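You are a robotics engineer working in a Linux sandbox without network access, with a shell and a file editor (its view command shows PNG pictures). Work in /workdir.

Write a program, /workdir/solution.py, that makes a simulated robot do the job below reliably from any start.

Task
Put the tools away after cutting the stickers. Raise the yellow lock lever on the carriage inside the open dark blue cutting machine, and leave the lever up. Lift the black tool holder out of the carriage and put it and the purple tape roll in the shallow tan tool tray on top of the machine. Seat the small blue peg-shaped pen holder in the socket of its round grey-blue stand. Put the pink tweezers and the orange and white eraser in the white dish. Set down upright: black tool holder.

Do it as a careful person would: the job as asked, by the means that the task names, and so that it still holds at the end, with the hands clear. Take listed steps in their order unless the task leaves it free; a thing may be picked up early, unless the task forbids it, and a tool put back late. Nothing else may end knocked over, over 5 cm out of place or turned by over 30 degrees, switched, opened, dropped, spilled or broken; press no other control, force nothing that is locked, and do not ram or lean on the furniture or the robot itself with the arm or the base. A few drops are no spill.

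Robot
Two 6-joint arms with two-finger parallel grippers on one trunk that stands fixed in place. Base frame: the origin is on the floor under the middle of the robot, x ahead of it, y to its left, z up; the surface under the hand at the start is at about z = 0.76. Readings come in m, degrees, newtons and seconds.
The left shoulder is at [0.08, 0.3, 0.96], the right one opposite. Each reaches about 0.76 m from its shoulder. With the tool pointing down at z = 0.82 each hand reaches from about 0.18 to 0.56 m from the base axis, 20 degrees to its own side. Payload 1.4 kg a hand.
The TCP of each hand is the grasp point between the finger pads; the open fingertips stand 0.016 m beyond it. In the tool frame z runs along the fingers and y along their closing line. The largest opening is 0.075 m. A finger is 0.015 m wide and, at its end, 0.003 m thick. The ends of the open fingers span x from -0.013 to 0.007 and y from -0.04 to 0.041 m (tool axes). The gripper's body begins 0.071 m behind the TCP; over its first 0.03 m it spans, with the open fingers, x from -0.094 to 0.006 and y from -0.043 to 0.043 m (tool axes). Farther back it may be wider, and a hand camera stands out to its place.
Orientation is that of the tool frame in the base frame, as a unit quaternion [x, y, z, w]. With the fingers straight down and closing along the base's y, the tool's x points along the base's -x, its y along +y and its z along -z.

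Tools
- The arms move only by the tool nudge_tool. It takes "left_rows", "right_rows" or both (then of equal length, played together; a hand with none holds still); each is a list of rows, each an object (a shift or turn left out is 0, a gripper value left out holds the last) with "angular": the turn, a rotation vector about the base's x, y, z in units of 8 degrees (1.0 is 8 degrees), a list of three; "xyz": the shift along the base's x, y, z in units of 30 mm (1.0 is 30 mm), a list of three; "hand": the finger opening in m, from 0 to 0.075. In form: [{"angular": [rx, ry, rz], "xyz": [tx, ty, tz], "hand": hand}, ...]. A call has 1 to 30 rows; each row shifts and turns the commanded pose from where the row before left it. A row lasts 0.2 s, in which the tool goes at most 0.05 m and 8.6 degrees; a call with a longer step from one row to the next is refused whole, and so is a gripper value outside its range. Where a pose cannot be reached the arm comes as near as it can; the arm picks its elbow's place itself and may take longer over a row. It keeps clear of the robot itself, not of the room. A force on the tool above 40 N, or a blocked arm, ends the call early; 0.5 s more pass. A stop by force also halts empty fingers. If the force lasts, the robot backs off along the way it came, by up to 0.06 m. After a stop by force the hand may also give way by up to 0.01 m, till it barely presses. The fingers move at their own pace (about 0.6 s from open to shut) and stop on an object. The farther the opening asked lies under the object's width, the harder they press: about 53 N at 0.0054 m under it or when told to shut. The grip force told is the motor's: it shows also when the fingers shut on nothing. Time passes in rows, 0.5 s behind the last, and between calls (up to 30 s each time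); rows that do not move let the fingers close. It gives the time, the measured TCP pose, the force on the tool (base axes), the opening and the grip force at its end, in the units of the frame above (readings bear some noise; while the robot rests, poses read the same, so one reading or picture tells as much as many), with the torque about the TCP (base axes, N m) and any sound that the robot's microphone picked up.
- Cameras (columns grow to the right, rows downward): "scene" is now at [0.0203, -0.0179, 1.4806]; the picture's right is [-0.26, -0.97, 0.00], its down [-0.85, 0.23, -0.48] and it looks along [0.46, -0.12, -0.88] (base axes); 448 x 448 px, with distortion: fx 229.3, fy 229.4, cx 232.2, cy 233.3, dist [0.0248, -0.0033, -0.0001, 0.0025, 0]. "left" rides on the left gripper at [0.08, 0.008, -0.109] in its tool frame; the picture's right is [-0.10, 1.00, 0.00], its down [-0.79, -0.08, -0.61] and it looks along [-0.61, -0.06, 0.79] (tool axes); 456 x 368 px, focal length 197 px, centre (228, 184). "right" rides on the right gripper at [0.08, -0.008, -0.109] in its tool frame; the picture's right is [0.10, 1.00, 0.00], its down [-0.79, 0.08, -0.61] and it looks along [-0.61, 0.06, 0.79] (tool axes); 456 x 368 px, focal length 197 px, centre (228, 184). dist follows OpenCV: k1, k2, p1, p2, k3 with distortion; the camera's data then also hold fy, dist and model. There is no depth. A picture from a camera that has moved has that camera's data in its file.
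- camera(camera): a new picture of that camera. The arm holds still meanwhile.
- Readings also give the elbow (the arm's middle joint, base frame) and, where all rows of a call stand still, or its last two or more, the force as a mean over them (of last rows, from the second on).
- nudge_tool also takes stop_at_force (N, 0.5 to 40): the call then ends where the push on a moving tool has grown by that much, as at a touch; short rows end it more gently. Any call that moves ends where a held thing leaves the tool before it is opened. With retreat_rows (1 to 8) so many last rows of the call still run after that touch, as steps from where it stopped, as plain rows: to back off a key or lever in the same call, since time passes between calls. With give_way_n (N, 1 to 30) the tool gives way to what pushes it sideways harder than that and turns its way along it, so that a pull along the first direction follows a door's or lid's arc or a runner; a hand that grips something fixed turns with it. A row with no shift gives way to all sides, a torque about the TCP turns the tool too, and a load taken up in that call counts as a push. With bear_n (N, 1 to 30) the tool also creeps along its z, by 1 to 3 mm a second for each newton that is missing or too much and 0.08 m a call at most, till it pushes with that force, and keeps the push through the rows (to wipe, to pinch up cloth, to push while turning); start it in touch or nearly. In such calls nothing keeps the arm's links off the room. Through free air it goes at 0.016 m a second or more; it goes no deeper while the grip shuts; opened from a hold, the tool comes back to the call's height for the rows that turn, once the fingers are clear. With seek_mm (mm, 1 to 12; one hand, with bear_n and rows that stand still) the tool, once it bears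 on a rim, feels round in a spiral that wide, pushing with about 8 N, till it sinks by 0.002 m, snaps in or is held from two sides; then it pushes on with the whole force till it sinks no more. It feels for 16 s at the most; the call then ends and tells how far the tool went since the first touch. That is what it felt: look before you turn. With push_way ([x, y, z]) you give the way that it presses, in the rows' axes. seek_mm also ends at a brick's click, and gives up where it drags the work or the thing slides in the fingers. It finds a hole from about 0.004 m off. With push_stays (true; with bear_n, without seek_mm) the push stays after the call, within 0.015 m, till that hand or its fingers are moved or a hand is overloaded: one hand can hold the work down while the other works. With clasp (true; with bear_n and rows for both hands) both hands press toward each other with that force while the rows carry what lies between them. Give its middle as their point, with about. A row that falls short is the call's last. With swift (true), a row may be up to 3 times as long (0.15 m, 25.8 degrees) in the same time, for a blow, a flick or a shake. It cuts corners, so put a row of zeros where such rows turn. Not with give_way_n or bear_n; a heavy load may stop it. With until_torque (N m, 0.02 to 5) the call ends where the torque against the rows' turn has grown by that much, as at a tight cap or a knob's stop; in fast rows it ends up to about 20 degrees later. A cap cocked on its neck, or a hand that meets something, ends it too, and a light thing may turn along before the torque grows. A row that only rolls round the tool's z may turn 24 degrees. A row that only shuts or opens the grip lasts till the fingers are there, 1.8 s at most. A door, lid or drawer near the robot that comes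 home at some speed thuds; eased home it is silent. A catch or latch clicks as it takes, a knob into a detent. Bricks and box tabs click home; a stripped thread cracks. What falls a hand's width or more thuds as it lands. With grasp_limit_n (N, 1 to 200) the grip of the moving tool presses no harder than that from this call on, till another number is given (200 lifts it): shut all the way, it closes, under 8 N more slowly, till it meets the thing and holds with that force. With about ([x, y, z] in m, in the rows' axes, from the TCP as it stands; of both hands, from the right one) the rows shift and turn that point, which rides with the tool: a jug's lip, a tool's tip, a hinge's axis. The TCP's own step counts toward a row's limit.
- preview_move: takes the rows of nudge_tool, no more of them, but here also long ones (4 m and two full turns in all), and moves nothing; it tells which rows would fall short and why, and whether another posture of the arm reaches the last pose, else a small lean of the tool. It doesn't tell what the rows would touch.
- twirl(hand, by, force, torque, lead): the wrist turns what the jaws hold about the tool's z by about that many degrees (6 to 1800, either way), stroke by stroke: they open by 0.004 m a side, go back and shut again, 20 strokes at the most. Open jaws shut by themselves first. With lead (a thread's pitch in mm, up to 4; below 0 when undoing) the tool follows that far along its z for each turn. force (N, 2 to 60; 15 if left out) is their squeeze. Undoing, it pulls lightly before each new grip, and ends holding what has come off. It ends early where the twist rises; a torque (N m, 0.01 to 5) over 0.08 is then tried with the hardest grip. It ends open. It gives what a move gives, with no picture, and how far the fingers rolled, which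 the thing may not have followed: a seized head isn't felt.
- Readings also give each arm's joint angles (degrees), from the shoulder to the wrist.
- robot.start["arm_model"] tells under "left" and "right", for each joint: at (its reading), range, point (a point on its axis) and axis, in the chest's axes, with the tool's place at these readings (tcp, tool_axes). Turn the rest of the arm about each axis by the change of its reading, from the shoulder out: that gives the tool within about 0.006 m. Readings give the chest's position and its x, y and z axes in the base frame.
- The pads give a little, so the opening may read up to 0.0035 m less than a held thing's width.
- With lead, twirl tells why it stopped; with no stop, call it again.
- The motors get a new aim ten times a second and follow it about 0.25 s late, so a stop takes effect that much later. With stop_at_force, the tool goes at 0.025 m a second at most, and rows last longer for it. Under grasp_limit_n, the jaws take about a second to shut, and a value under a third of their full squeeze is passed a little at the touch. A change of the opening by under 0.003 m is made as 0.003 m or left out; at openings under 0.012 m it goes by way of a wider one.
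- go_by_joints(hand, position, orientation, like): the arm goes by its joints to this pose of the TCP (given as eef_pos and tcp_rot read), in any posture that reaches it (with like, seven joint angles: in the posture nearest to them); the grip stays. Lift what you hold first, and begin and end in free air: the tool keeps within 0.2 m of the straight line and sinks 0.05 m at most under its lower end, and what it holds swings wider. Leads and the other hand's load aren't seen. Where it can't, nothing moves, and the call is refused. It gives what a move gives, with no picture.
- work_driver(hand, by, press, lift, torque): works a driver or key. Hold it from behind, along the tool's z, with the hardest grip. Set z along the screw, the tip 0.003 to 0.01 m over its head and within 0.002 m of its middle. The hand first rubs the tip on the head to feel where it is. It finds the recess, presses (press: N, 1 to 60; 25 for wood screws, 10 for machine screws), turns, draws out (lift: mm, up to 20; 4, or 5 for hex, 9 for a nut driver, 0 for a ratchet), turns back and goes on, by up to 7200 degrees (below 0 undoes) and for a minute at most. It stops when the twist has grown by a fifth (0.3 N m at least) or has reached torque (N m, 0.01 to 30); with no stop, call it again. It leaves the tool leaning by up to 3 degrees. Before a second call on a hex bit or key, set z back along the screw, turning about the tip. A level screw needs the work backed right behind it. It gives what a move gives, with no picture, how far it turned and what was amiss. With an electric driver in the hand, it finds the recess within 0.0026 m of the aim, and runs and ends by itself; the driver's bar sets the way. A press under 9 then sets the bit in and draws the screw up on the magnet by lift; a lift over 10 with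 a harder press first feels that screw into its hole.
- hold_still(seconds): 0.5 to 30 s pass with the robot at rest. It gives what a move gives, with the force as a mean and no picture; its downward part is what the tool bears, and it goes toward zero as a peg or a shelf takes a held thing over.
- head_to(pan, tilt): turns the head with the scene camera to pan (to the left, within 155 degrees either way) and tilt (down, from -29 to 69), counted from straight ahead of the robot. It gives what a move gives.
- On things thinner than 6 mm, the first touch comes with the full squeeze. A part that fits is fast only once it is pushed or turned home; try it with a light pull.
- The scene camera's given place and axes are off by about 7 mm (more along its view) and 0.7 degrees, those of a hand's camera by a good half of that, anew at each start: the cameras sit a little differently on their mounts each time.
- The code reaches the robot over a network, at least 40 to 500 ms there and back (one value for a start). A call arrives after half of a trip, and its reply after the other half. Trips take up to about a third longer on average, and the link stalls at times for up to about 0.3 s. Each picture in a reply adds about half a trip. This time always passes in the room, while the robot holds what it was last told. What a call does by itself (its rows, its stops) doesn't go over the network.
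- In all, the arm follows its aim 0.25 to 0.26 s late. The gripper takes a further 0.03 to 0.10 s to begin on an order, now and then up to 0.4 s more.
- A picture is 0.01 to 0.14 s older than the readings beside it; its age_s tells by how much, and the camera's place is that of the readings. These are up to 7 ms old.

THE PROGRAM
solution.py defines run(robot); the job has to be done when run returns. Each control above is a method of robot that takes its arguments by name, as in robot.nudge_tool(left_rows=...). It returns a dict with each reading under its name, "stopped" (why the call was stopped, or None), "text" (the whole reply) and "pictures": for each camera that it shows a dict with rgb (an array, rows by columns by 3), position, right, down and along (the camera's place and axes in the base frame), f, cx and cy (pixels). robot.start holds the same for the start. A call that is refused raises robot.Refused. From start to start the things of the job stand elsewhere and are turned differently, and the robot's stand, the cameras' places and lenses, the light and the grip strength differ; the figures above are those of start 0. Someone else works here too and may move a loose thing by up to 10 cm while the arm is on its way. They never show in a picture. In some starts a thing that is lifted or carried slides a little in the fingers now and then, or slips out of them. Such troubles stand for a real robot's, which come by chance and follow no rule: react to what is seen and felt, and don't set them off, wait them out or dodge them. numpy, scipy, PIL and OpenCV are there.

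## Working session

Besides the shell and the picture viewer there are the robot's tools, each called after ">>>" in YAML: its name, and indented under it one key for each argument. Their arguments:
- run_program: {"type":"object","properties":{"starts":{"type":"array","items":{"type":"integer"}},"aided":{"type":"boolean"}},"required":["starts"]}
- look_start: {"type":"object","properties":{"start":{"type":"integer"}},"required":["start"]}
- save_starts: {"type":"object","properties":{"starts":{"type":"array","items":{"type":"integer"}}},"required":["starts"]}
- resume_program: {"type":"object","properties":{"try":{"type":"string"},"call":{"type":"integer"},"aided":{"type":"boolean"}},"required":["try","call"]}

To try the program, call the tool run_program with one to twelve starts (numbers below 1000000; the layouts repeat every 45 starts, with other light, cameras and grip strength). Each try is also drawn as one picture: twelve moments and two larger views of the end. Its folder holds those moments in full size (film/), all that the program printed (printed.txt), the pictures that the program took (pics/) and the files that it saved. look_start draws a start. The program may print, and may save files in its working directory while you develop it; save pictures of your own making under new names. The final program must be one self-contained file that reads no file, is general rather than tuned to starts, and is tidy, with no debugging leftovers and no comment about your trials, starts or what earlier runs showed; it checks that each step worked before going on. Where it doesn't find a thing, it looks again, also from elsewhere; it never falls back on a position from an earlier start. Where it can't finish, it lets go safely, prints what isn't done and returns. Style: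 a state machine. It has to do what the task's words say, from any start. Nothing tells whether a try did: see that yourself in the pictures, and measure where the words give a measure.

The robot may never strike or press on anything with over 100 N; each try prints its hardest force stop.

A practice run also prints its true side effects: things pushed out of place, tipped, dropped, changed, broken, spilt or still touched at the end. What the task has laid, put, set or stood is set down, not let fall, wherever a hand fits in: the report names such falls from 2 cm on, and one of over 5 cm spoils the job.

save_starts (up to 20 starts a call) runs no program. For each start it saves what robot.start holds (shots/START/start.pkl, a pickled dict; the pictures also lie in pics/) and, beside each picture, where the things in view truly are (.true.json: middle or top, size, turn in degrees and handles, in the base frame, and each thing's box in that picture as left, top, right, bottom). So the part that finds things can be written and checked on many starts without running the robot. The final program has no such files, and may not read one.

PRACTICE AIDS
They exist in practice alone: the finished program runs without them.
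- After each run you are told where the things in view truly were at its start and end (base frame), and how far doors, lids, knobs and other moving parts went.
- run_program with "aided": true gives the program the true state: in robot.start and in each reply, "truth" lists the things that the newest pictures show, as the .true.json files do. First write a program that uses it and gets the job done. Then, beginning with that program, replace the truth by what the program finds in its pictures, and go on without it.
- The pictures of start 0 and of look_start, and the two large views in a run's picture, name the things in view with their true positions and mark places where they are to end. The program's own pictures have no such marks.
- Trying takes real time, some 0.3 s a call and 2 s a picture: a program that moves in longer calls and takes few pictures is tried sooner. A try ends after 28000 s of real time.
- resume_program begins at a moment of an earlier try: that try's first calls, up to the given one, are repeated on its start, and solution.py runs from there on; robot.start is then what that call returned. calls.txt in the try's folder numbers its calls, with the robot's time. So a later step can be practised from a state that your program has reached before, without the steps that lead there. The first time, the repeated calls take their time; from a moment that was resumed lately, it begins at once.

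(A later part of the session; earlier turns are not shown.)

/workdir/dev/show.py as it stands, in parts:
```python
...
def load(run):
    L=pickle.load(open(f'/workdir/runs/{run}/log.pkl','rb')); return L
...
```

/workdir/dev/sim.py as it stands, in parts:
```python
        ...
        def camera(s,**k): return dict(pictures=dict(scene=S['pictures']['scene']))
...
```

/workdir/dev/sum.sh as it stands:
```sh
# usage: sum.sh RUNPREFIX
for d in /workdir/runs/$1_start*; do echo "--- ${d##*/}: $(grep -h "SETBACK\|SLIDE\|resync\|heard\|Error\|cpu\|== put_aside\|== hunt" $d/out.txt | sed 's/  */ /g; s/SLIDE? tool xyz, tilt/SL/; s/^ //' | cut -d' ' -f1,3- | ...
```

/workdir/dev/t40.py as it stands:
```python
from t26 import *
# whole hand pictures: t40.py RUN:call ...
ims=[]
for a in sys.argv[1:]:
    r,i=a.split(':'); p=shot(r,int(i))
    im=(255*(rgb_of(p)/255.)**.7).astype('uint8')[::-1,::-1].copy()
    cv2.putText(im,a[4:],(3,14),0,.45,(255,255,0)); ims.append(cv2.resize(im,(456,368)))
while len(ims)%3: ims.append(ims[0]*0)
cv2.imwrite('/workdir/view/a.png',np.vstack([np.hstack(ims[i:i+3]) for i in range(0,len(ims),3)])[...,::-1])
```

>>> run_program:
  starts: [2,26,12,21,24,27]
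  aided: true

```text
start 2: the program ran to its end; ended at 441 s after 218 calls; force stops 0; side effects: craft tweezers was let fall 2 cm into its place; picture: runs/021_start2/film.png
truly, at the start (base frame, m): washi tape middle [0.334, 0.262, 0.767], turned -43.0 degrees; plotter tool tray top [0.674, 0.179, 0.886], turned -45.0 degrees; holder lock lever middle [0.695, 0.052, 0.84], turned to 0.0 degrees (shut 0.0, open 75.0); contour holder middle [0.685, 0.063, 0.829], turned -45.0 degrees; pen holder middle [0.382, 0.112, 0.772], turned 51.0 degrees; holder stand top [0.453, -0.042, 0.764], turned -45.0 degrees; craft tweezers middle [0.605, -0.303, 0.761], turned -30.0 degrees; sorting dish middle [0.82, -0.322, 0.781], turned -129.0 degrees; data lead middle [0.401, 0.427, 0.763]; paper offcut middle [0.427, 0.428, 0.761], its own corners [[0.41, 0.451, 0.76], [0.414, 0.401, 0.76], [0.444, 0.404, 0.76], [0.439, 0.454, 0.76]], 100% lying open; data lead connector middle [0.278, 0.439, 0.764], turned 162.0 degrees; steel ruler middle [0.468, 0.472, 0.766], turned -129.0 degrees; gift tag middle [0.464, 0.476, 0.761], its own corners [[0.431, 0.492, 0.76], [0.461, 0.44, 0.76], [0.496, 0.46, 0.76], [0.466, 0.512, 0.76]], 100% lying open; data lead connector middle [0.337, 0.491, 0.764], turned 179.0 degrees; tweezer leg middle [0.598, -0.299, 0.765], turned to -0.0 degrees (shut 0.0, open 3.0); holder stand middle [0.453, -0.042, 0.775], turned -45.0 degrees
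truly, at the end (base frame, m): washi tape middle [0.694, 0.157, 0.893], turned 19.0 degrees; plotter tool tray top [0.674, 0.179, 0.886], turned -45.0 degrees; holder lock lever middle [0.711, 0.05, 0.84], turned to 74.8 degrees (shut 0.0, open 75.0); contour holder middle [0.626, 0.225, 0.911], turned -82.0 degrees; pen holder middle [0.453, -0.045, 0.789], turned -38.0 degrees; holder stand top [0.453, -0.045, 0.764], turned -44.0 degrees; sorting dish middle [0.82, -0.322, 0.781], turned -129.0 degrees; eraser middle [0.82, -0.331, 0.781], turned 2.0 degrees; blank card middle [0.141, 0.587, 0.761], its own corners [[0.034, 0.565, 0.76], [0.127, 0.479, 0.76], [0.249, 0.609, 0.76], [0.156, 0.695, 0.76]], 100% lying open; data lead connector middle [0.278, 0.439, 0.764], turned 162.0 degrees; chipboard plaque middle [0.279, 0.711, 0.761], turned -42.0 degrees; data lead middle [0.401, 0.427, 0.763]; gift tag middle [0.464, 0.476, 0.761], its own corners [[0.431, 0.492, 0.76], [0.461, 0.44, 0.76], [0.496, 0.46, 0.76], [0.466, 0.512, 0.76]], 100% lying open; steel ruler middle [0.468, 0.472, 0.766], turned -129.0 degrees; rubber stamp middle [0.453, 0.75, 0.799], turned 35.0 degrees; leaf pattern card middle [0.55, 0.595, 0.761], its own corners [[0.498, 0.644, 0.76], [0.501, 0.544, 0.76], [0.601, 0.547, 0.76], [0.598, 0.647, 0.76]], 100% lying open
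truly, parts that move: holder lock lever turns from 0 (shut) to 75 (open) degrees: 0 at the start, 0 to 75 on the way, 74.8 at the end; tweezer leg turns from 0 (shut) to 3 (open) degrees: -0 at the start, -0 to 0.2 on the way, -0 at the end; plotter front cover turns from 0 (shut) to 120 (open) degrees: 119.6 at the start, 119.6 to 119.6 on the way, 119.6 at the end; plotter carriage slides from -52 (shut) to 252 (open) mm: 90 at the start, 89.9 to 91.2 on the way, 89.9 at the end; plotter control panel turns from 12 (shut) to 62 (open) degrees: 12 at the start, 12 to 12 on the way, 12 at the end; feed key slides from 0 (shut) to 2 (open) mm: -0 at the start, -0 to -0 on the way, -0 at the end; notebook cover turns from 0 (shut) to 180 (open) degrees: -0 at the start, -0 to -0 on the way, -0 at the end; start key slides from 0 (shut) to 2 (open) mm: -0 at the start, -0 to -0 on the way, -0 at the end
Setback: the right arm was stopped: stopped in row 8 (right hand): the held thing left the tool; the commanded pose is now the measured one

start 26: the program ran to its end; ended at 417 s after 204 calls; force stops 0; side effects: eraser was let fall 2 cm into its place; picture: runs/021_start26/film.png
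truly, at the start (base frame, m): washi tape middle [0.267, 0.241, 0.767], turned 14.0 degrees; plotter tool tray top [0.603, 0.32, 0.886], turned -45.0 degrees; contour holder middle [0.615, 0.204, 0.829], turned -45.0 degrees; pen holder middle [0.247, 0.067, 0.785], turned 177.0 degrees; holder stand top [0.382, 0.099, 0.764], turned -45.0 degrees; sorting dish middle [0.798, -0.185, 0.781], turned 54.0 degrees; eraser middle [0.709, -0.351, 0.766], turned 17.0 degrees; holder stand middle [0.382, 0.099, 0.775], turned -45.0 degrees; tweezer leg middle [0.537, -0.147, 0.765], turned to -0.0 degrees (shut 0.0, open 3.0); plotter carriage middle [0.631, 0.219, 0.837], slid to 0.09 (shut -0.052, open 0.252); plotter front cover middle [0.528, 0.103, 0.783], turned to 119.6 degrees (shut 0.0, open 120.0); craft plotter middle [0.644, 0.22, 0.829], turned -45.0 degrees; data lead middle [0.33, 0.569, 0.763]; steel ruler middle [0.397, 0.613, 0.766], turned -129.0 degrees; plotter control panel middle [0.763, 0.16, 0.911], turned to 12.0 degrees (shut 12.0, open 62.0); start key middle [0.751, 0.128, 0.91], slid to -0.0 (shut 0.0, open 0.002)
truly, at the end (base frame, m): washi tape middle [0.625, 0.299, 0.893], turned 73.0 degrees; plotter tool tray top [0.603, 0.32, 0.886], turned -45.0 degrees; holder lock lever middle [0.641, 0.191, 0.84], turned to 75.0 degrees (shut 0.0, open 75.0); contour holder middle [0.555, 0.369, 0.911], turned -115.0 degrees; pen holder middle [0.383, 0.098, 0.789], turned 117.0 degrees; holder stand top [0.383, 0.099, 0.764], turned -44.0 degrees; craft tweezers middle [0.775, -0.209, 0.797], turned -159.0 degrees; sorting dish middle [0.798, -0.185, 0.781], turned 53.0 degrees; eraser middle [0.792, -0.185, 0.776], turned 26.0 degrees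; data lead connector middle [0.208, 0.581, 0.764], turned 162.0 degrees; data lead connector middle [0.266, 0.632, 0.764], turned 179.0 degrees; blank card middle [0.071, 0.728, 0.761], its own corners [[-0.036, 0.707, 0.76], [0.056, 0.62, 0.76], [0.178, 0.75, 0.76], [0.085, 0.837, 0.76]], 100% lying open; data lead middle [0.33, 0.569, 0.763]; steel ruler middle [0.397, 0.613, 0.766], turned -129.0 degrees; gift tag middle [0.393, 0.617, 0.761], its own corners [[0.361, 0.634, 0.76], [0.39, 0.581, 0.76], [0.425, 0.601, 0.76], [0.395, 0.653, 0.76]], 100% lying open; chipboard plaque middle [0.209, 0.852, 0.761], turned -42.0 degrees
truly, parts that move: tweezer leg turns from 0 (shut) to 3 (open) degrees: -0 at the start, -0 to 1.7 on the way, -0 at the end; plotter carriage slides from -52 (shut) to 252 (open) mm: 90 at the start, 90 to 90.5 on the way, 90.5 at the end; plotter front cover turns from 0 (shut) to 120 (open) degrees: 119.6 at the start, 119.6 to 119.6 on the way, 119.6 at the end; plotter control panel turns from 12 (shut) to 62 (open) degrees: 12 at the start, 12 to 12 on the way, 12 at the end; start key slides from 0 (shut) to 2 (open) mm: -0 at the start, -0 to -0 on the way, -0 at the end; holder lock lever turns from 0 (shut) to 75 (open) degrees: 0 at the start, 0 to 75 on the way, 75 at the end; notebook cover turns from 0 (shut) to 180 (open) degrees: -0 at the start, -0 to -0 on the way, -0 at the end; home key slides from 0 (shut) to 2 (open) mm: -0 at the start, -0 to -0 on the way, -0 at the end

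start 12: the program ran to its end; ended at 639 s after 289 calls; force stops 0; side effects: none; picture: runs/021_start12/film.png
truly, at the start (base frame, m): washi tape middle [0.553, 0.5, 0.767], turned -46.0 degrees; plotter tool tray top [0.803, 0.15, 0.886], turned -90.0 degrees; holder lock lever middle [0.728, 0.046, 0.84], turned to 0.0 degrees (shut 0.0, open 75.0); contour holder middle [0.729, 0.06, 0.829], turned -90.0 degrees; pen holder middle [0.416, 0.201, 0.785], turned -162.0 degrees; holder stand top [0.49, 0.15, 0.764], turned -90.0 degrees; craft tweezers middle [0.457, -0.084, 0.761], turned 103.0 degrees; sorting dish middle [0.49, -0.385, 0.781], turned 164.0 degrees; eraser middle [0.468, -0.243, 0.766], turned -47.0 degrees; holder stand middle [0.49, 0.15, 0.775], turned -90.0 degrees; tweezer leg middle [0.459, -0.092, 0.765], turned to -0.0 degrees (shut 0.0, open 3.0); plotter front cover middle [0.596, 0.05, 0.783], turned to 119.6 degrees (shut 0.0, open 120.0); notebook cover middle [0.762, -0.408, 0.772], turned to -0.0 degrees (shut 0.0, open 180.0); flowered notebook middle [0.762, -0.408, 0.765], turned -104.0 degrees; plotter carriage middle [0.751, 0.059, 0.837], slid to 0.09 (shut -0.052, open 0.252)
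truly, at the end (base frame, m): washi tape middle [0.791, 0.12, 0.893], turned -36.0 degrees; plotter tool tray top [0.803, 0.15, 0.886], turned -90.0 degrees; holder lock lever middle [0.738, 0.032, 0.84], turned to 75.0 degrees (shut 0.0, open 75.0); contour holder middle [0.784, 0.219, 0.911], turned -97.0 degrees; pen holder middle [0.491, 0.151, 0.789], turned -142.0 degrees; holder stand top [0.492, 0.15, 0.764], turned -89.0 degrees; craft tweezers middle [0.481, -0.414, 0.795], turned 32.0 degrees; sorting dish middle [0.49, -0.385, 0.781], turned 163.0 degrees; eraser middle [0.485, -0.377, 0.776], turned 29.0 degrees; tweezer leg middle [0.474, -0.414, 0.8], turned to -0.0 degrees (shut 0.0, open 3.0)
truly, parts that move: holder lock lever turns from 0 (shut) to 75 (open) degrees: 0 at the start, 0 to 75 on the way, 75 at the end; tweezer leg turns from 0 (shut) to 3 (open) degrees: -0 at the start, -0 to 1.2 on the way, -0 at the end; plotter front cover turns from 0 (shut) to 120 (open) degrees: 119.6 at the start, 119.6 to 119.6 on the way, 119.6 at the end; notebook cover turns from 0 (shut) to 180 (open) degrees: -0 at the start, -0 to -0 on the way, -0 at the end; plotter carriage slides from -52 (shut) to 252 (open) mm: 90 at the start, 90 to 90.5 on the way, 90.5 at the end; plotter control panel turns from 12 (shut) to 62 (open) degrees: 12 at the start, 12 to 12 on the way, 12 at the end; power key slides from 0 (shut) to 2 (open) mm: -0 at the start, -0 to -0 on the way, -0 at the end
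Setback: the lock lever can't be seen
Setback: the lock lever stands otherwise than thought
Setback: the fingers did not get the pen holder

start 21: the program ran to its end; ended at 387 s after 205 calls; force stops 0; side effects: none; picture: runs/021_start21/film.png
truly, at the start (base frame, m): washi tape middle [0.514, 0.432, 0.767], turned 53.0 degrees; plotter tool tray top [0.653, 0.2, 0.886], turned -90.0 degrees; contour holder middle [0.579, 0.11, 0.829], turned -90.0 degrees; pen holder middle [0.252, 0.291, 0.785], turned -155.0 degrees; holder stand top [0.34, 0.2, 0.764], turned -90.0 degrees; craft tweezers middle [0.266, -0.228, 0.761], turned -13.0 degrees; sorting dish middle [0.407, -0.232, 0.781], turned 74.0 degrees; eraser middle [0.327, -0.372, 0.766], turned 49.0 degrees; tweezer leg middle [0.258, -0.226, 0.765], turned to -0.0 degrees (shut 0.0, open 3.0); notebook cover middle [0.612, -0.358, 0.772], turned to -0.0 degrees (shut 0.0, open 180.0); flowered notebook middle [0.612, -0.358, 0.765], turned -104.0 degrees; data lead connector middle [0.557, 0.664, 0.764], turned 117.0 degrees; home key middle [0.621, -0.082, 0.91], slid to -0.0 (shut 0.0, open 0.002); start key middle [0.621, -0.04, 0.91], slid to -0.0 (shut 0.0, open 0.002); data lead middle [0.635, 0.569, 0.763]; plotter control panel middle [0.653, -0.026, 0.911], turned to 12.0 degrees (shut 12.0, open 62.0)
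truly, at the end (base frame, m): washi tape middle [0.654, 0.169, 0.893], turned 73.0 degrees; plotter tool tray top [0.653, 0.2, 0.886], turned -90.0 degrees; holder lock lever middle [0.588, 0.081, 0.84], turned to 75.0 degrees (shut 0.0, open 75.0); contour holder middle [0.65, 0.269, 0.911], turned -90.0 degrees; pen holder middle [0.342, 0.199, 0.789], turned -135.0 degrees; holder stand top [0.341, 0.2, 0.764], turned -90.0 degrees; craft tweezers middle [0.397, -0.202, 0.793], turned 78.0 degrees; sorting dish middle [0.407, -0.232, 0.781], turned 74.0 degrees; eraser middle [0.418, -0.236, 0.777], turned 69.0 degrees; small parcel middle [0.57, -0.62, 0.78], turned -85.0 degrees
truly, parts that move: tweezer leg turns from 0 (shut) to 3 (open) degrees: -0 at the start, -0 to -0 on the way, -0 at the end; notebook cover turns from 0 (shut) to 180 (open) degrees: -0 at the start, -0 to -0 on the way, -0 at the end; home key slides from 0 (shut) to 2 (open) mm: -0 at the start, -0 to -0 on the way, -0 at the end; start key slides from 0 (shut) to 2 (open) mm: -0 at the start, -0 to -0 on the way, -0 at the end; plotter control panel turns from 12 (shut) to 62 (open) degrees: 12 at the start, 12 to 12 on the way, 12 at the end; feed key slides from 0 (shut) to 2 (open) mm: -0 at the start, -0 to -0 on the way, -0 at the end; plotter front cover turns from 0 (shut) to 120 (open) degrees: 119.6 at the start, 119.6 to 119.6 on the way, 119.6 at the end; plotter carriage slides from -52 (shut) to 252 (open) mm: 90 at the start, 90 to 90.8 on the way, 90.8 at the end

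start 24: the program ran to its end; ended at 480 s after 242 calls; force stops 0; side effects: none; picture: runs/021_start24/film.png
truly, at the start (base frame, m): washi tape middle [0.47, 0.392, 0.767], turned 21.0 degrees; plotter tool tray top [0.753, 0.1, 0.886], turned -90.0 degrees; holder lock lever middle [0.678, -0.004, 0.84], turned to 0.0 degrees (shut 0.0, open 75.0); contour holder middle [0.679, 0.01, 0.829], turned -90.0 degrees; pen holder middle [0.36, 0.219, 0.785], turned 95.0 degrees; holder stand top [0.44, 0.1, 0.764], turned -90.0 degrees; craft tweezers middle [0.453, -0.185, 0.761], turned 80.0 degrees; sorting dish middle [0.506, -0.352, 0.781], turned -94.0 degrees; eraser middle [0.345, -0.31, 0.766], turned 118.0 degrees; tweezer leg middle [0.452, -0.192, 0.765], turned to -0.0 degrees (shut 0.0, open 3.0); plotter front cover middle [0.546, 0.0, 0.783], turned to 119.6 degrees (shut 0.0, open 120.0); data lead connector middle [0.657, 0.564, 0.764], turned 117.0 degrees; start key middle [0.721, -0.14, 0.91], slid to -0.0 (shut 0.0, open 0.002); notebook cover middle [0.712, -0.458, 0.772], turned to -0.0 degrees (shut 0.0, open 180.0); feed key middle [0.721, -0.098, 0.91], slid to -0.0 (shut 0.0, open 0.002); plotter control panel middle [0.753, -0.126, 0.911], turned to 12.0 degrees (shut 12.0, open 62.0)
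truly, at the end (base frame, m): washi tape middle [0.751, 0.071, 0.893], turned 22.0 degrees; plotter tool tray top [0.753, 0.1, 0.886], turned -90.0 degrees; holder lock lever middle [0.688, -0.021, 0.84], turned to 75.0 degrees (shut 0.0, open 75.0); contour holder middle [0.751, 0.169, 0.911], turned -98.0 degrees; pen holder middle [0.441, 0.1, 0.789], turned 95.0 degrees; holder stand top [0.442, 0.099, 0.764], turned -89.0 degrees; craft tweezers middle [0.474, -0.188, 0.761], turned 84.0 degrees; sorting dish middle [0.506, -0.352, 0.781], turned -94.0 degrees; eraser middle [0.506, -0.352, 0.775], turned -130.0 degrees
truly, parts that move: holder lock lever turns from 0 (shut) to 75 (open) degrees: 0 at the start, 0 to 75 on the way, 75 at the end; tweezer leg turns from 0 (shut) to 3 (open) degrees: -0 at the start, -0 to 1.8 on the way, -0 at the end; plotter front cover turns from 0 (shut) to 120 (open) degrees: 119.6 at the start, 119.6 to 119.6 on the way, 119.6 at the end; start key slides from 0 (shut) to 2 (open) mm: -0 at the start, -0 to -0 on the way, -0 at the end; notebook cover turns from 0 (shut) to 180 (open) degrees: -0 at the start, -0 to -0 on the way, -0 at the end; feed key slides from 0 (shut) to 2 (open) mm: -0 at the start, -0 to -0 on the way, -0 at the end; plotter control panel turns from 12 (shut) to 62 (open) degrees: 12 at the start, 12 to 12 on the way, 12 at the end; home key slides from 0 (shut) to 2 (open) mm: -0 at the start, -0 to -0 on the way, -0 at the end
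Setback: the fingers did not get the tweezers
Setback: there is no way to take the tweezers
Setback: there is no way to take the tweezers
Setback: there is no way to take the tweezers
Setback: there is no way to take the tweezers
Setback: there is no way to take the tweezers
Setback: there is no way to take the tweezers
Setback: there is no way to take the tweezers
Not done: putting the tweezers in the dish.

start 27: the program ran to its end; ended at 385 s after 203 calls; force stops 0; side effects: none; picture: runs/021_start27/film.png
truly, at the start (base frame, m): washi tape middle [0.549, 0.336, 0.767], turned -147.0 degrees; plotter tool tray top [0.753, 0.1, 0.886], turned -90.0 degrees; holder lock lever middle [0.678, -0.004, 0.84], turned to 0.0 degrees (shut 0.0, open 75.0); contour holder middle [0.679, 0.01, 0.829], turned -90.0 degrees; pen holder middle [0.336, 0.125, 0.785], turned 131.0 degrees; holder stand top [0.44, 0.1, 0.764], turned -90.0 degrees; craft tweezers middle [0.412, -0.108, 0.761], turned 8.0 degrees; sorting dish middle [0.477, -0.412, 0.781], turned -70.0 degrees; eraser middle [0.348, -0.39, 0.766], turned 110.0 degrees; tweezer leg middle [0.404, -0.109, 0.765], turned to -0.0 degrees (shut 0.0, open 3.0); data lead connector middle [0.657, 0.564, 0.764], turned 117.0 degrees; plotter front cover middle [0.546, 0.0, 0.783], turned to 119.6 degrees (shut 0.0, open 120.0); notebook cover middle [0.712, -0.458, 0.772], turned to -0.0 degrees (shut 0.0, open 180.0); plotter control panel middle [0.753, -0.126, 0.911], turned to 12.0 degrees (shut 12.0, open 62.0); data lead connector middle [0.735, 0.558, 0.764], turned 134.0 degrees; data lead middle [0.735, 0.469, 0.763]
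truly, at the end (base frame, m): washi tape middle [0.749, 0.074, 0.893], turned -137.0 degrees; plotter tool tray top [0.753, 0.1, 0.886], turned -90.0 degrees; holder lock lever middle [0.688, -0.021, 0.84], turned to 75.0 degrees (shut 0.0, open 75.0); contour holder middle [0.748, 0.169, 0.911], turned -100.0 degrees; pen holder middle [0.443, 0.102, 0.789], turned 141.0 degrees; holder stand top [0.442, 0.102, 0.764], turned -90.0 degrees; craft tweezers middle [0.475, -0.442, 0.795], turned 41.0 degrees; sorting dish middle [0.477, -0.412, 0.781], turned -70.0 degrees; eraser middle [0.467, -0.405, 0.778], turned -140.0 degrees; tweezer leg middle [0.469, -0.444, 0.8], turned to -0.0 degrees (shut 0.0, open 3.0)
truly, parts that move: holder lock lever turns from 0 (shut) to 75 (open) degrees: 0 at the start, 0 to 75 on the way, 75 at the end; tweezer leg turns from 0 (shut) to 3 (open) degrees: -0 at the start, -0 to -0 on the way, -0 at the end; plotter front cover turns from 0 (shut) to 120 (open) degrees: 119.6 at the start, 119.6 to 119.6 on the way, 119.6 at the end; notebook cover turns from 0 (shut) to 180 (open) degrees: -0 at the start, -0 to -0 on the way, -0 at the end; plotter control panel turns from 12 (shut) to 62 (open) degrees: 12 at the start, 12 to 12 on the way, 12 at the end; plotter carriage slides from -52 (shut) to 252 (open) mm: 90 at the start, 90 to 93.3 on the way, 93 at the end; feed key slides from 0 (shut) to 2 (open) mm: -0 at the start, -0 to -0 on the way, -0 at the end; home key slides from 0 (shut) to 2 (open) mm: -0 at the start, -0 to -0 on the way, -0 at the end
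```

```bash
cd /workdir; bash dev/sum.sh 021
```

```text
--- 021_start12: 32 SETBACK the lock lever can't be seen;42 SETBACK the lock lever stands otherwise than thought;65 heard : click;83 == put_aside black tool holder;122 SL [11.1 -2.9 -8.1 -0.8] w 16.1;123 SL [ 3.2 -2.5 -7.2 0.7] w 16.1;152 SL [-11. 3. -11.2 1.1] w 44.5;153 SL [ 2.2 2. -5. -1.1] w 44.5;155 SL [-15.6 0.6 -10.3 0.6] w 44.5;155 resync [-0.1 -2.5 5.5 -3.6 -0.3 -0. ];156 SL [ 37.7 2.2 -22.1 -4.7] w 44.5;156 resync [-0. 2.6 -2.6 5.8 -0. -0. ];157 SL [-15.9 0.8 -15.9 1.9] w 44.5;157 resync [ 0. -6.7 10.7 -7. 0.3 0. ];158 SL [ 40.1 0.7 -21.4 -4. ] w 44.5;159 SL [ 1.2 -4. -8.7 0.5] w 44.5;187 SETBACK the fingers did not get the pen holder;289 cpu 29;
--- 021_start2: 27 heard : click;197 SL [ 9.2 -3.2 18.4 77.1] w 0.0;197 SETBACK the right arm was stopped: stopped in row 8 (right hand): the held thing left ;210 == hunt eraser;218 cpu 25;
--- 021_start21: 31 heard : click;205 cpu 19;
--- 021_start24: 30 heard : click;155 SETBACK the fingers did not get the tweezers;164 SETBACK there is no way to take the tweezers;171 SETBACK there is no way to take the tweezers;178 SETBACK there is no way to take the tweezers;185 SETBACK there is no way to take the tweezers;192 SETBACK there is no way to take the tweezers;199 SETBACK there is no way to take the tweezers;206 SETBACK there is no way to take the tweezers;242 cpu 30;
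--- 021_start26: 28 heard : click;204 cpu 47;
--- 021_start27: 28 heard : click;188 SL [ 6.1 3.1 -2.5 0.2] w 21.4;203 cpu 18;
```

```bash
cd /workdir && cat > dev/t50.py <<'E'
import pickle,numpy as np,sys
np.set_printoptions(precision=1,suppress=True,linewidth=170)
r,side,name,a,b=sys.argv[1:]
L=pickle.load(open(f'/workdir/runs/{r}/log.pkl','rb'))
for i in range(int(a),int(b)):
    n,kw,o=L[i]
    s=''
    if n=='nudge_tool':
        R=kw.get(side+'_rows',[{}]); s=str(len(R))+str(np.sum([r.get('xyz',[0,0,0]) for r in R],0)*30)+str(np.sum([r.get('angular',[0,0,0]) for r in R],0)*8)
    t=[t for t in o.get('truth',[]) if t['name']==name]
    q=o.get(side+'_joint angles')
    print(i,n[:5],o.get('t'),s,np.array(o[side+'_eef_pos'])*1e3 if q else '',q and [q[k] for k in (1,3,4)],o.get(side+'_ft_force'),o.get('heard') or '', t and t[0].get('centre'), o['text'].split('\n')[0][:80] if n=='nudge_tool' and not o['text'].startswith('t:') else '')
E
python dev/t50.py 021_start12 left "washi tape" 149 164; python dev/t50.py 021_start12 left "contour holder" 119 128;  python dev/t50.py 021_start12 left "holder lock lever" 26 35; cd dev; python t40.py 021_start12:32 021_start12:42 021_start12:67
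```

```text
149 nudge 326.2 2[ 6.5 -0.5 12.7][ 0.1 -1.4 -0.3] [555.6 499.4 769.4] [53.4, 83.4, 12.2] [-6.7, -4.5, 1.2]  [0.553, 0.5, 0.767] 
150 nudge 328.9 2[0 0 0][0 0 0] [556.  498.2 769.6] [53.4, 83.3, 12.3] [-4.0, -2.5, 0.1]  [0.553, 0.501, 0.768] 
151 nudge 331.5 9[-10.7  -5.1  49.9][-0.4  0.  -0.1] [545.6 492.8 811.6] [46.5, 85.4, 17.7] [4.9, 2.8, -2.0]  [0.543, 0.496, 0.809] 
152 nudge 338.5 30[ 253.2 -368.3  130.7][ -4.8 -37.    6.1] [800.1 125.8 968.3] [74.1, 28.5, -6.4] [-1.5, 0.2, 1.7]  [0.781, 0.126, 0.997] 
153 nudge 340.6 6[ -1.8   0.4 -27.9][0.  0.1 0. ] [797.1 126.9 927.1] [74.8, 34.7, -11.4] [4.0, -0.7, 0.2]  [0.784, 0.125, 0.942] 
154 camer None   None None  [0.784, 0.125, 0.942] 
155 nudge 343.2 6[  7.   -5.  -27.5][-0.2 -1.  -0.1] [804.7 122.9 896.5] [83.4, 24.2, -9.6] [-3.5, 1.4, 1.5]  [0.79, 0.122, 0.93] 
156 nudge 344.5 2[-2.5 -0.8 10.9][-0.3 -1.  -0.6] [806.6 122.2 932.7] [78.1, 32.9, -19.4] [-4.1, 1.3, 1.3]  [0.78, 0.125, 0.913] 
157 nudge 348.1 13[ -4.3   0.8 -47.4][ 1.7  6.8 -0.1] [803.2 122.2 873. ] [87.1, 19.9, -6.9] [9.0, -1.1, -3.1]  [0.784, 0.122, 0.907] 
158 nudge 350.8 9[ 0.9  2.2 36.9][-0.9 -4.1  0.8] [803.8 123.6 936.8] [76.3, 33.9, -17.1] [-16.9, 4.8, 3.0]  [0.777, 0.125, 0.915] 
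159 nudge 357.5 29[  0.3   5.9 -24.1][ 1.   1.2 -0.1] [800.6 126.2 890.3] [79.7, 33.4, -15.3] [-5.6, 1.2, 1.9]  [0.786, 0.121, 0.907] 
160 nudge 359.5 5[-1.2 -6.3 -2.2][-0.7 -0.  -0.3] [800.1 123.8 889.6] [79.8, 33.5, -15.6] [-15.9, 4.4, 3.2]  [0.786, 0.121, 0.907] 
161 nudge 360.8 2[-1.3  2.2 11.7][ 0.3 -0.4  0.2] [799.1 124.3 890.4] [79.1, 35.0, -16.7] [-1.5, 1.0, -0.1]  [0.786, 0.121, 0.907] 
162 nudge 362.3 2[0 0 0][0 0 0] [797.6 126.2 884.6] [78.9, 35.3, -15.5] [-7.8, 1.4, 0.2]  [0.791, 0.12, 0.893] 
163 nudge 364.4 6[-17.    4.2  14.5][0.2 0.8 0. ] [778.8 128.9 885.4] [70.9, 49.9, -20.3] [5.6, -1.5, -2.1]  [0.791, 0.12, 0.893] 
119 nudge 269.7 7[ 13.    0.3 -29.4][ 0.3 -1.3  0.3] [798.  223.6 929.2] [73.4, 29.2, 4.1] [2.1, -0.7, -0.1]  [0.783, 0.218, 0.923] 
120 camer None   None None  [0.783, 0.218, 0.923] 
121 nudge 271.6 3[2.3 1.3 2.4][-0.  -0.3  0.1] [800.7 223.9 926.1] [75.9, 25.0, 5.8] [3.7, -0.3, 1.7]  [0.784, 0.219, 0.923] 
122 nudge 273.1 3[-0.3 -1.2  7.6][ 0.1 -0.5 -0.1] [800.4 224.  929.7] [74.5, 27.6, 3.9] [8.4, -0.9, -0.8]  [0.78, 0.219, 0.916] 
123 nudge 274.5 3[ -2.2   0.1 -12.6][0.  1.6 0. ] [799.  223.9 921.2] [74.9, 27.8, 4.5] [-10.3, 0.5, 1.0]  [0.781, 0.219, 0.915] 
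124 nudge 276.6 6[ 1.5 -0.5  0.1][-0.1 -1.2 -0.1] [799.5 223.9 919.7] [74.1, 30.4, 2.0] [-8.4, 1.0, 0.2]  [0.784, 0.219, 0.914] 
125 nudge 277.8 2[ 0.3 -2.   0.6][0.1 0.2 0.2] [799.4 222.5 920.5] [74.1, 30.3, 2.0] [-5.8, 0.7, -0.3]  [0.784, 0.219, 0.914] 
126 nudge 279.2 2[0 0 0][0 0 0] [800.3 222.4 921.8] [74.5, 29.1, 2.6] [-1.5, 0.5, 0.1]  [0.784, 0.219, 0.911] 
127 nudge 281.2 6[-12.6  -0.2  21.8][-0.2 -0.7 -0.4] [786.9 223.2 919.3] [67.8, 42.1, -2.7] [1.1, -0.5, -2.7]  [0.784, 0.219, 0.911] 
26 nudge 61.1 2[0.1 1.2 0.7][0.  0.  0.1] [716.8  65.9 834.6] [69.3, 48.2, 2.7] [-2.5, 1.1, 0.8]  [0.728, 0.046, 0.84] 
27 nudge 64.4 12[  5.2 -29.9   2. ][-0.1  0.2 -0.3] [726.5  47.3 836. ] [76.3, 33.8, 10.1] [8.6, -2.1, 0.3]  [0.731, 0.037, 0.84] 
28 nudge 66.4 5[ 3.9 -2.8 -0.1][-0.1  0.  -0.1] [728.3  43.2 833.5] [80.5, 25.2, 15.2] [0.8, 1.2, 2.2]  [0.732, 0.036, 0.84] 
29 nudge 68.3 5[ 5.5 -3.4  4.7][-0.6 -1.5 -0. ] [735.5  36.3 841.1] [81.3, 24.1, 12.4] [0.0, 0.4, 0.4]  [0.736, 0.033, 0.84] 
30 nudge 70.4 5[ 0.5  0.6 -1.7][-0.1 -0.   0.1] [731.9  36.6 828.1] [83.6, 21.2, 14.9] [-4.5, 1.7, 1.2]  [0.736, 0.033, 0.84] 
31 nudge 74.0 14[-52.   37.4  32.2][ 0.6  0.3 -0.1] [675.9  72.1 850.4] [56.2, 70.0, -5.6] [-4.5, 1.1, -3.2]  [0.736, 0.033, 0.84] 
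32 camer None   None None  [0.736, 0.033, 0.84] 
33 nudge 81.7 30[-452.3  516.6  126.7][-12.2  39.5  79.5] [230.2 589.4 986.2] [9.5, 92.1, 63.3] [3.5, 3.7, 1.0]  [0.736, 0.033, 0.84] 
34 nudge 84.3 9[-66.  -19.6  12.6][-4.6  2.3  9.4] [ 163.7  571.2 1000.5] [4.4, 94.5, 71.0] [0.7, 3.4, 1.5]  [0.736, 0.033, 0.84] 
```

View /workdir/view/a.png

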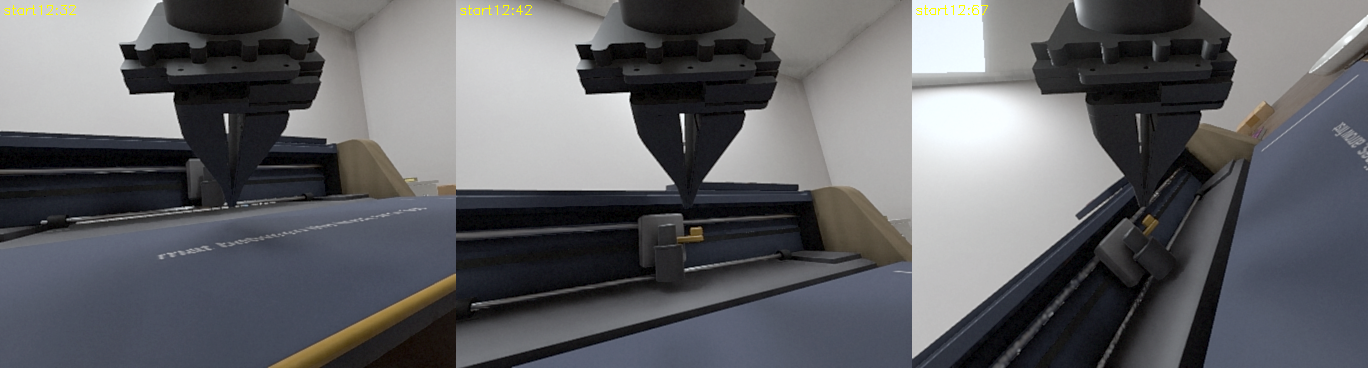

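```bash
cd /workdir && cat > solution.py <<'E'
import numpy as np, cv2
def run(robot):
    ims=[]
    def shot():
        p=robot.camera(camera='left')['pictures']['left']; print('  cam',np.round(p['position'],4),p['age_s']); ims.append(np.array(p['rgb'])[::-1,::-1,::-1])
    def show(o): print(o['t'],o['left_eef_pos'],o['left_joint angles'],o['left_elbow'],o['left_ft_force'])
    show(robot.start); shot()
    show(robot.hold_still(seconds=0.5)); shot()
    show(robot.hold_still(seconds=3)); shot()
    show(robot.nudge_tool(left_rows=[{}])); shot()
    show(robot.nudge_tool(left_rows=[{'xyz':[0,0,.1]}])); shot()
    show(robot.nudge_tool(left_rows=[{'xyz':[0,0,.1]}]*3)); shot()
    cv2.imwrite('all.png',np.vstack([np.hstack(ims[:3]),np.hstack(ims[3:])]))
E
```

```text
(no output)
```

>>> resume_program:
  try: "runs/021_start12"
  call: 31
  aided: true

```text
start 12: the program ran to its end; ended at 86 s after 11 calls; force stops 0; side effects: none; picture: runs/022_start12/film.png
truly, at the start (base frame, m): washi tape middle [0.553, 0.5, 0.767], turned -46.0 degrees; plotter tool tray top [0.803, 0.15, 0.886], turned -90.0 degrees; holder lock lever middle [0.728, 0.046, 0.84], turned to 0.0 degrees (shut 0.0, open 75.0); contour holder middle [0.729, 0.06, 0.829], turned -90.0 degrees; pen holder middle [0.416, 0.201, 0.785], turned -162.0 degrees; holder stand top [0.49, 0.15, 0.764], turned -90.0 degrees; craft tweezers middle [0.457, -0.084, 0.761], turned 103.0 degrees; sorting dish middle [0.49, -0.385, 0.781], turned 164.0 degrees; eraser middle [0.468, -0.243, 0.766], turned -47.0 degrees; holder stand middle [0.49, 0.15, 0.775], turned -90.0 degrees; tweezer leg middle [0.459, -0.092, 0.765], turned to -0.0 degrees (shut 0.0, open 3.0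); plotter front cover middle [0.596, 0.05, 0.783], turned to 119.6 degrees (shut 0.0, open 120.0); notebook cover middle [0.762, -0.408, 0.772], turned to -0.0 degrees (shut 0.0, open 180.0); flowered notebook middle [0.762, -0.408, 0.765], turned -104.0 degrees; plotter carriage middle [0.751, 0.059, 0.837], slid to 0.09 (shut -0.052, open 0.252)
truly, at the end (base frame, m): holder lock lever middle [0.736, 0.033, 0.84], turned to 64.7 degrees (shut 0.0, open 75.0); contour holder middle [0.73, 0.06, 0.829], turned -88.0 degrees; pen holder middle [0.416, 0.201, 0.785], turned -162.0 degrees; holder stand top [0.488, 0.152, 0.764], turned -90.0 degrees; sorting dish middle [0.49, -0.385, 0.781], turned 164.0 degrees; eraser middle [0.468, -0.243, 0.766], turned -47.0 degrees; plotter carriage middle [0.751, 0.059, 0.837], slid to 0.0901 (shut -0.052, open 0.252); plotter front cover middle [0.596, 0.05, 0.783], turned to 119.6 degrees (shut 0.0, open 120.0); craft plotter middle [0.761, 0.05, 0.829], turned -90.0 degrees; plotter control panel middle [0.803, -0.076, 0.911], turned to 12.0 degrees (shut 12.0, open 62.0); holder stand middle [0.488, 0.152, 0.775], turned -90.0 degrees; tweezer leg middle [0.459, -0.092, 0.765], turned to -0.0 degrees (shut 0.0, open 3.0)
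truly, parts that move: holder lock lever turns from 0 (shut) to 75 (open) degrees: 0 at the start, 0 to 64.7 on the way, 64.7 at the end; tweezer leg turns from 0 (shut) to 3 (open) degrees: -0 at the start, -0 to -0 on the way, -0 at the end; plotter front cover turns from 0 (shut) to 120 (open) degrees: 119.6 at the start, 119.6 to 119.6 on the way, 119.6 at the end; notebook cover turns from 0 (shut) to 180 (open) degrees: -0 at the start, -0 to -0 on the way, -0 at the end; plotter carriage slides from -52 (shut) to 252 (open) mm: 90 at the start, 90 to 90.1 on the way, 90.1 at the end; feed key slides from 0 (shut) to 2 (open) mm: -0 at the start, -0 to -0 on the way, -0 at the end; plotter control panel turns from 12 (shut) to 62 (open) degrees: 12 at the start, 12 to 12 on the way, 12 at the end
74.0 [0.676, 0.0718, 0.8502] [19.9, 56.2, 0.0, 70.0, -5.6, 88.5, 1.3] [0.2851, 0.2189, 1.107] [-2.8, 1.0, -2.3]
  cam [0.5498 0.1273 0.8347] 0.027
75.8 [0.6756, 0.0724, 0.8496] [19.8, 56.2, 0.0, 70.0, -5.4, 88.6, 1.3] [0.2851, 0.2189, 1.107] [-4.2, 0.6, -1.9]
  cam [0.5513 0.1267 0.837 ] 0.045
80.2 [0.6759, 0.0723, 0.8507] [19.8, 56.2, 0.0, 69.9, -5.4, 88.6, 1.3] [0.2851, 0.2189, 1.107] [-4.3, 1.0, -3.0]
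  cam [0.5521 0.1269 0.8374] 0.018
81.8 [0.6769, 0.0722, 0.8527] [19.8, 56.2, 0.0, 69.6, -5.2, 88.6, 1.3] [0.2851, 0.2189, 1.107] [-1.9, 0.1, -1.3]
  cam [0.5532 0.1265 0.8391] 0.021
83.3 [0.6769, 0.0723, 0.8532] [19.8, 56.1, 0.0, 69.3, -4.8, 88.6, 1.3] [0.2851, 0.2189, 1.107] [-2.6, 0.4, -3.2]
  cam [0.5528 0.1266 0.8401] 0.023
85.2 [0.6771, 0.0722, 0.8607] [19.8, 55.5, 0.0, 68.5, -3.1, 88.6, 1.3] [0.284, 0.2192, 1.109] [0.2, -0.6, -2.7]
  cam [0.5531 0.1264 0.8481] 0.027
```

View /workdir/runs/022_start12/all.png

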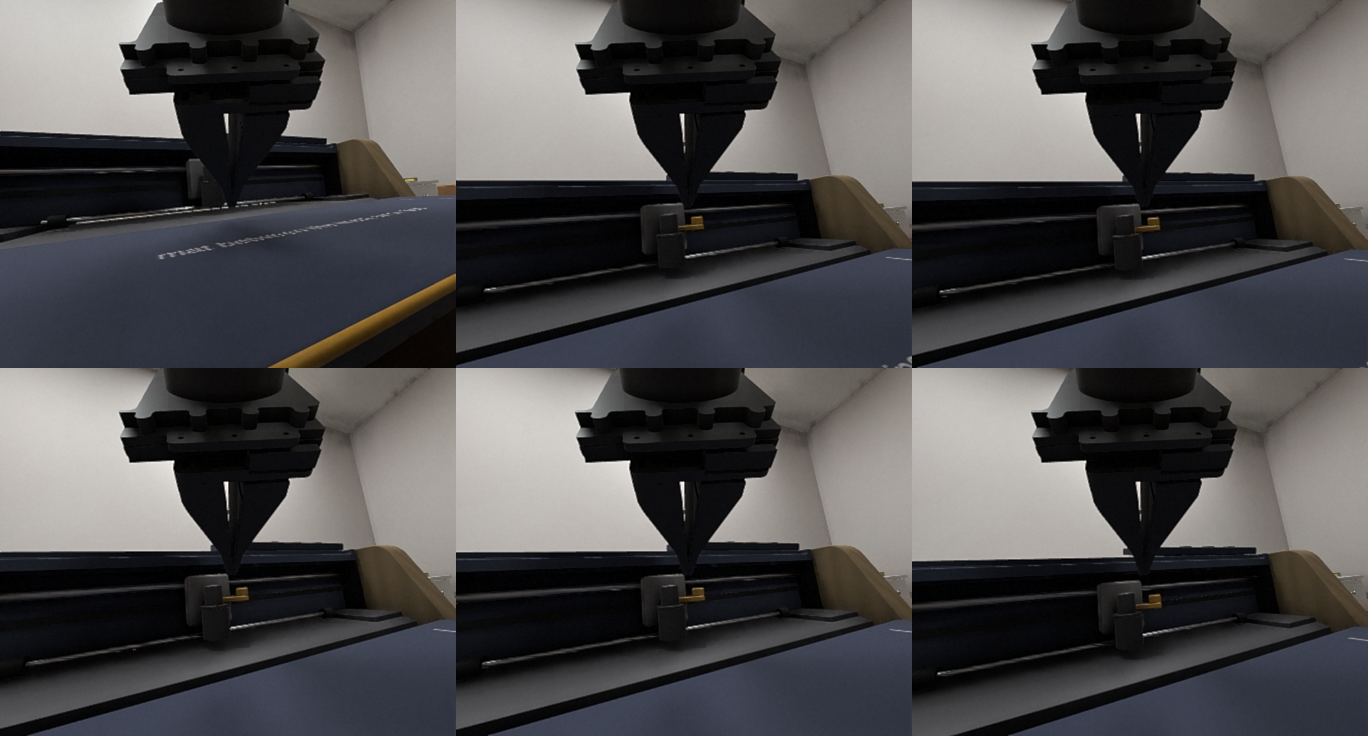

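```bash
cd /workdir && cat > solution.py <<'E'
import numpy as np, cv2, pickle
def run(robot):
    ims=[]
    L=pickle.load(open('/workdir/runs/021_start12/log.pkl','rb')); rows=L[31][1]['left_rows']
    back=[{k:[-x for x in v] for k,v in r.items()} for r in rows[::-1]]
    def shot():
        p=robot.camera(camera='left')['pictures']['left']; ims.append(np.array(p['rgb'])[::-1,::-1,::-1])
    def show(o): print(o['t'],o['left_eef_pos'],o['left_joint angles'],o['left_ft_force'])
    show(robot.nudge_tool(left_rows=rows+[{}]*12)); shot()
    show(robot.nudge_tool(left_rows=[{}])); shot()
    show(robot.nudge_tool(left_rows=back[:-2])); shot()
    show(robot.nudge_tool(left_rows=[{}])); shot()
    for i in (2,4,6): show(robot.nudge_tool(left_rows=rows[i:i+2]))
    show(robot.nudge_tool(left_rows=rows[8:])); shot()
    show(robot.nudge_tool(left_rows=[{}])); shot()
    cv2.imwrite('all.png',np.vstack([np.hstack(ims[::2]),np.hstack(ims[1::2])]))
E
```

```text
(no output)
```

>>> resume_program:
  try: "runs/021_start12"
  call: 30

```text
start 12: the program ran to its end; ended at 92 s after 15 calls; force stops 0; side effects: none; picture: runs/023_start12/film.png
truly, at the start (base frame, m): washi tape middle [0.553, 0.5, 0.767], turned -46.0 degrees; plotter tool tray top [0.803, 0.15, 0.886], turned -90.0 degrees; holder lock lever middle [0.728, 0.046, 0.84], turned to 0.0 degrees (shut 0.0, open 75.0); contour holder middle [0.729, 0.06, 0.829], turned -90.0 degrees; pen holder middle [0.416, 0.201, 0.785], turned -162.0 degrees; holder stand top [0.49, 0.15, 0.764], turned -90.0 degrees; craft tweezers middle [0.457, -0.084, 0.761], turned 103.0 degrees; sorting dish middle [0.49, -0.385, 0.781], turned 164.0 degrees; eraser middle [0.468, -0.243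, 0.766], turned -47.0 degrees; holder stand middle [0.49, 0.15, 0.775], turned -90.0 degrees; tweezer leg middle [0.459, -0.092, 0.765], turned to -0.0 degrees (shut 0.0, open 3.0); plotter front cover middle [0.596, 0.05, 0.783], turned to 119.6 degrees (shut 0.0, open 120.0); notebook cover middle [0.762, -0.408, 0.772], turned to -0.0 degrees (shut 0.0, open 180.0); flowered notebook middle [0.762, -0.408, 0.765], turned -104.0 degrees; plotter carriage middle [0.751, 0.059, 0.837], slid to 0.09 (shut -0.052, open 0.252)
truly, at the end (base frame, m): holder lock lever middle [0.736, 0.033, 0.84], turned to 64.7 degrees (shut 0.0, open 75.0); contour holder middle [0.73, 0.06, 0.829], turned -88.0 degrees; pen holder middle [0.416, 0.201, 0.785], turned -162.0 degrees; holder stand top [0.487, 0.154, 0.764], turned -90.0 degrees; sorting dish middle [0.49, -0.385, 0.781], turned 164.0 degrees; eraser middle [0.468, -0.243, 0.766], turned -47.0 degrees; plotter carriage middle [0.751, 0.059, 0.837], slid to 0.0901 (shut -0.052, open 0.252); plotter front cover middle [0.596, 0.05, 0.783], turned to 119.6 degrees (shut 0.0, open 120.0); craft plotter middle [0.761, 0.05, 0.829], turned -90.0 degrees; plotter control panel middle [0.803, -0.076, 0.911], turned to 12.0 degrees (shut 12.0, open 62.0); holder stand middle [0.487, 0.154, 0.775], turned -90.0 degrees; tweezer leg middle [0.459, -0.092, 0.765], turned to -0.0 degrees (shut 0.0, open 3.0)
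truly, parts that move: holder lock lever turns from 0 (shut) to 75 (open) degrees: 0 at the start, 0 to 64.7 on the way, 64.7 at the end; tweezer leg turns from 0 (shut) to 3 (open) degrees: -0 at the start, -0 to -0 on the way, -0 at the end; plotter front cover turns from 0 (shut) to 120 (open) degrees: 119.6 at the start, 119.6 to 119.6 on the way, 119.6 at the end; notebook cover turns from 0 (shut) to 180 (open) degrees: -0 at the start, -0 to -0 on the way, -0 at the end; plotter carriage slides from -52 (shut) to 252 (open) mm: 90 at the start, 90 to 90.1 on the way, 90.1 at the end; feed key slides from 0 (shut) to 2 (open) mm: -0 at the start, -0 to -0 on the way, -0 at the end; plotter control panel turns from 12 (shut) to 62 (open) degrees: 12 at the start, 12 to 12 on the way, 12 at the end
76.4 [0.6765, 0.0717, 0.853] [19.9, 56.0, 0.0, 69.9, -5.5, 88.6, 1.6] [-4.3, 1.6, -2.6]
78.0 [0.6766, 0.0718, 0.8533] [19.9, 56.0, 0.0, 69.9, -5.5, 88.6, 1.6] [-5.2, 0.4, -1.4]
81.7 [0.7247, 0.0336, 0.839] [21.8, 76.5, 0.0, 33.6, 8.9, 90.5, 2.4] [-2.3, 0.6, 0.1]
83.2 [0.7261, 0.0332, 0.8412] [21.8, 76.5, 0.0, 33.3, 8.7, 90.5, 2.4] [6.1, -2.1, 0.9]
85.0 [0.7129, 0.0356, 0.8343] [22.0, 70.6, 0.0, 46.8, 1.2, 90.5, 2.5] [7.3, -2.8, -2.5]
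86.2 [0.7005, 0.0429, 0.8324] [21.8, 66.7, 0.0, 54.2, -1.0, 90.5, 2.4] [3.9, -1.6, -0.3]
87.4 [0.6923, 0.0529, 0.8395] [21.2, 62.7, 0.0, 60.5, -3.3, 90.0, 2.2] [8.2, -4.3, -1.3]
89.5 [0.679, 0.0707, 0.852] [19.9, 56.9, 0.0, 68.3, -4.5, 88.6, 1.5] [7.4, -3.1, -1.6]
91.0 [0.679, 0.0708, 0.852] [19.9, 56.9, 0.0, 68.3, -4.5, 88.6, 1.5] [6.5, -3.0, -1.7]
```

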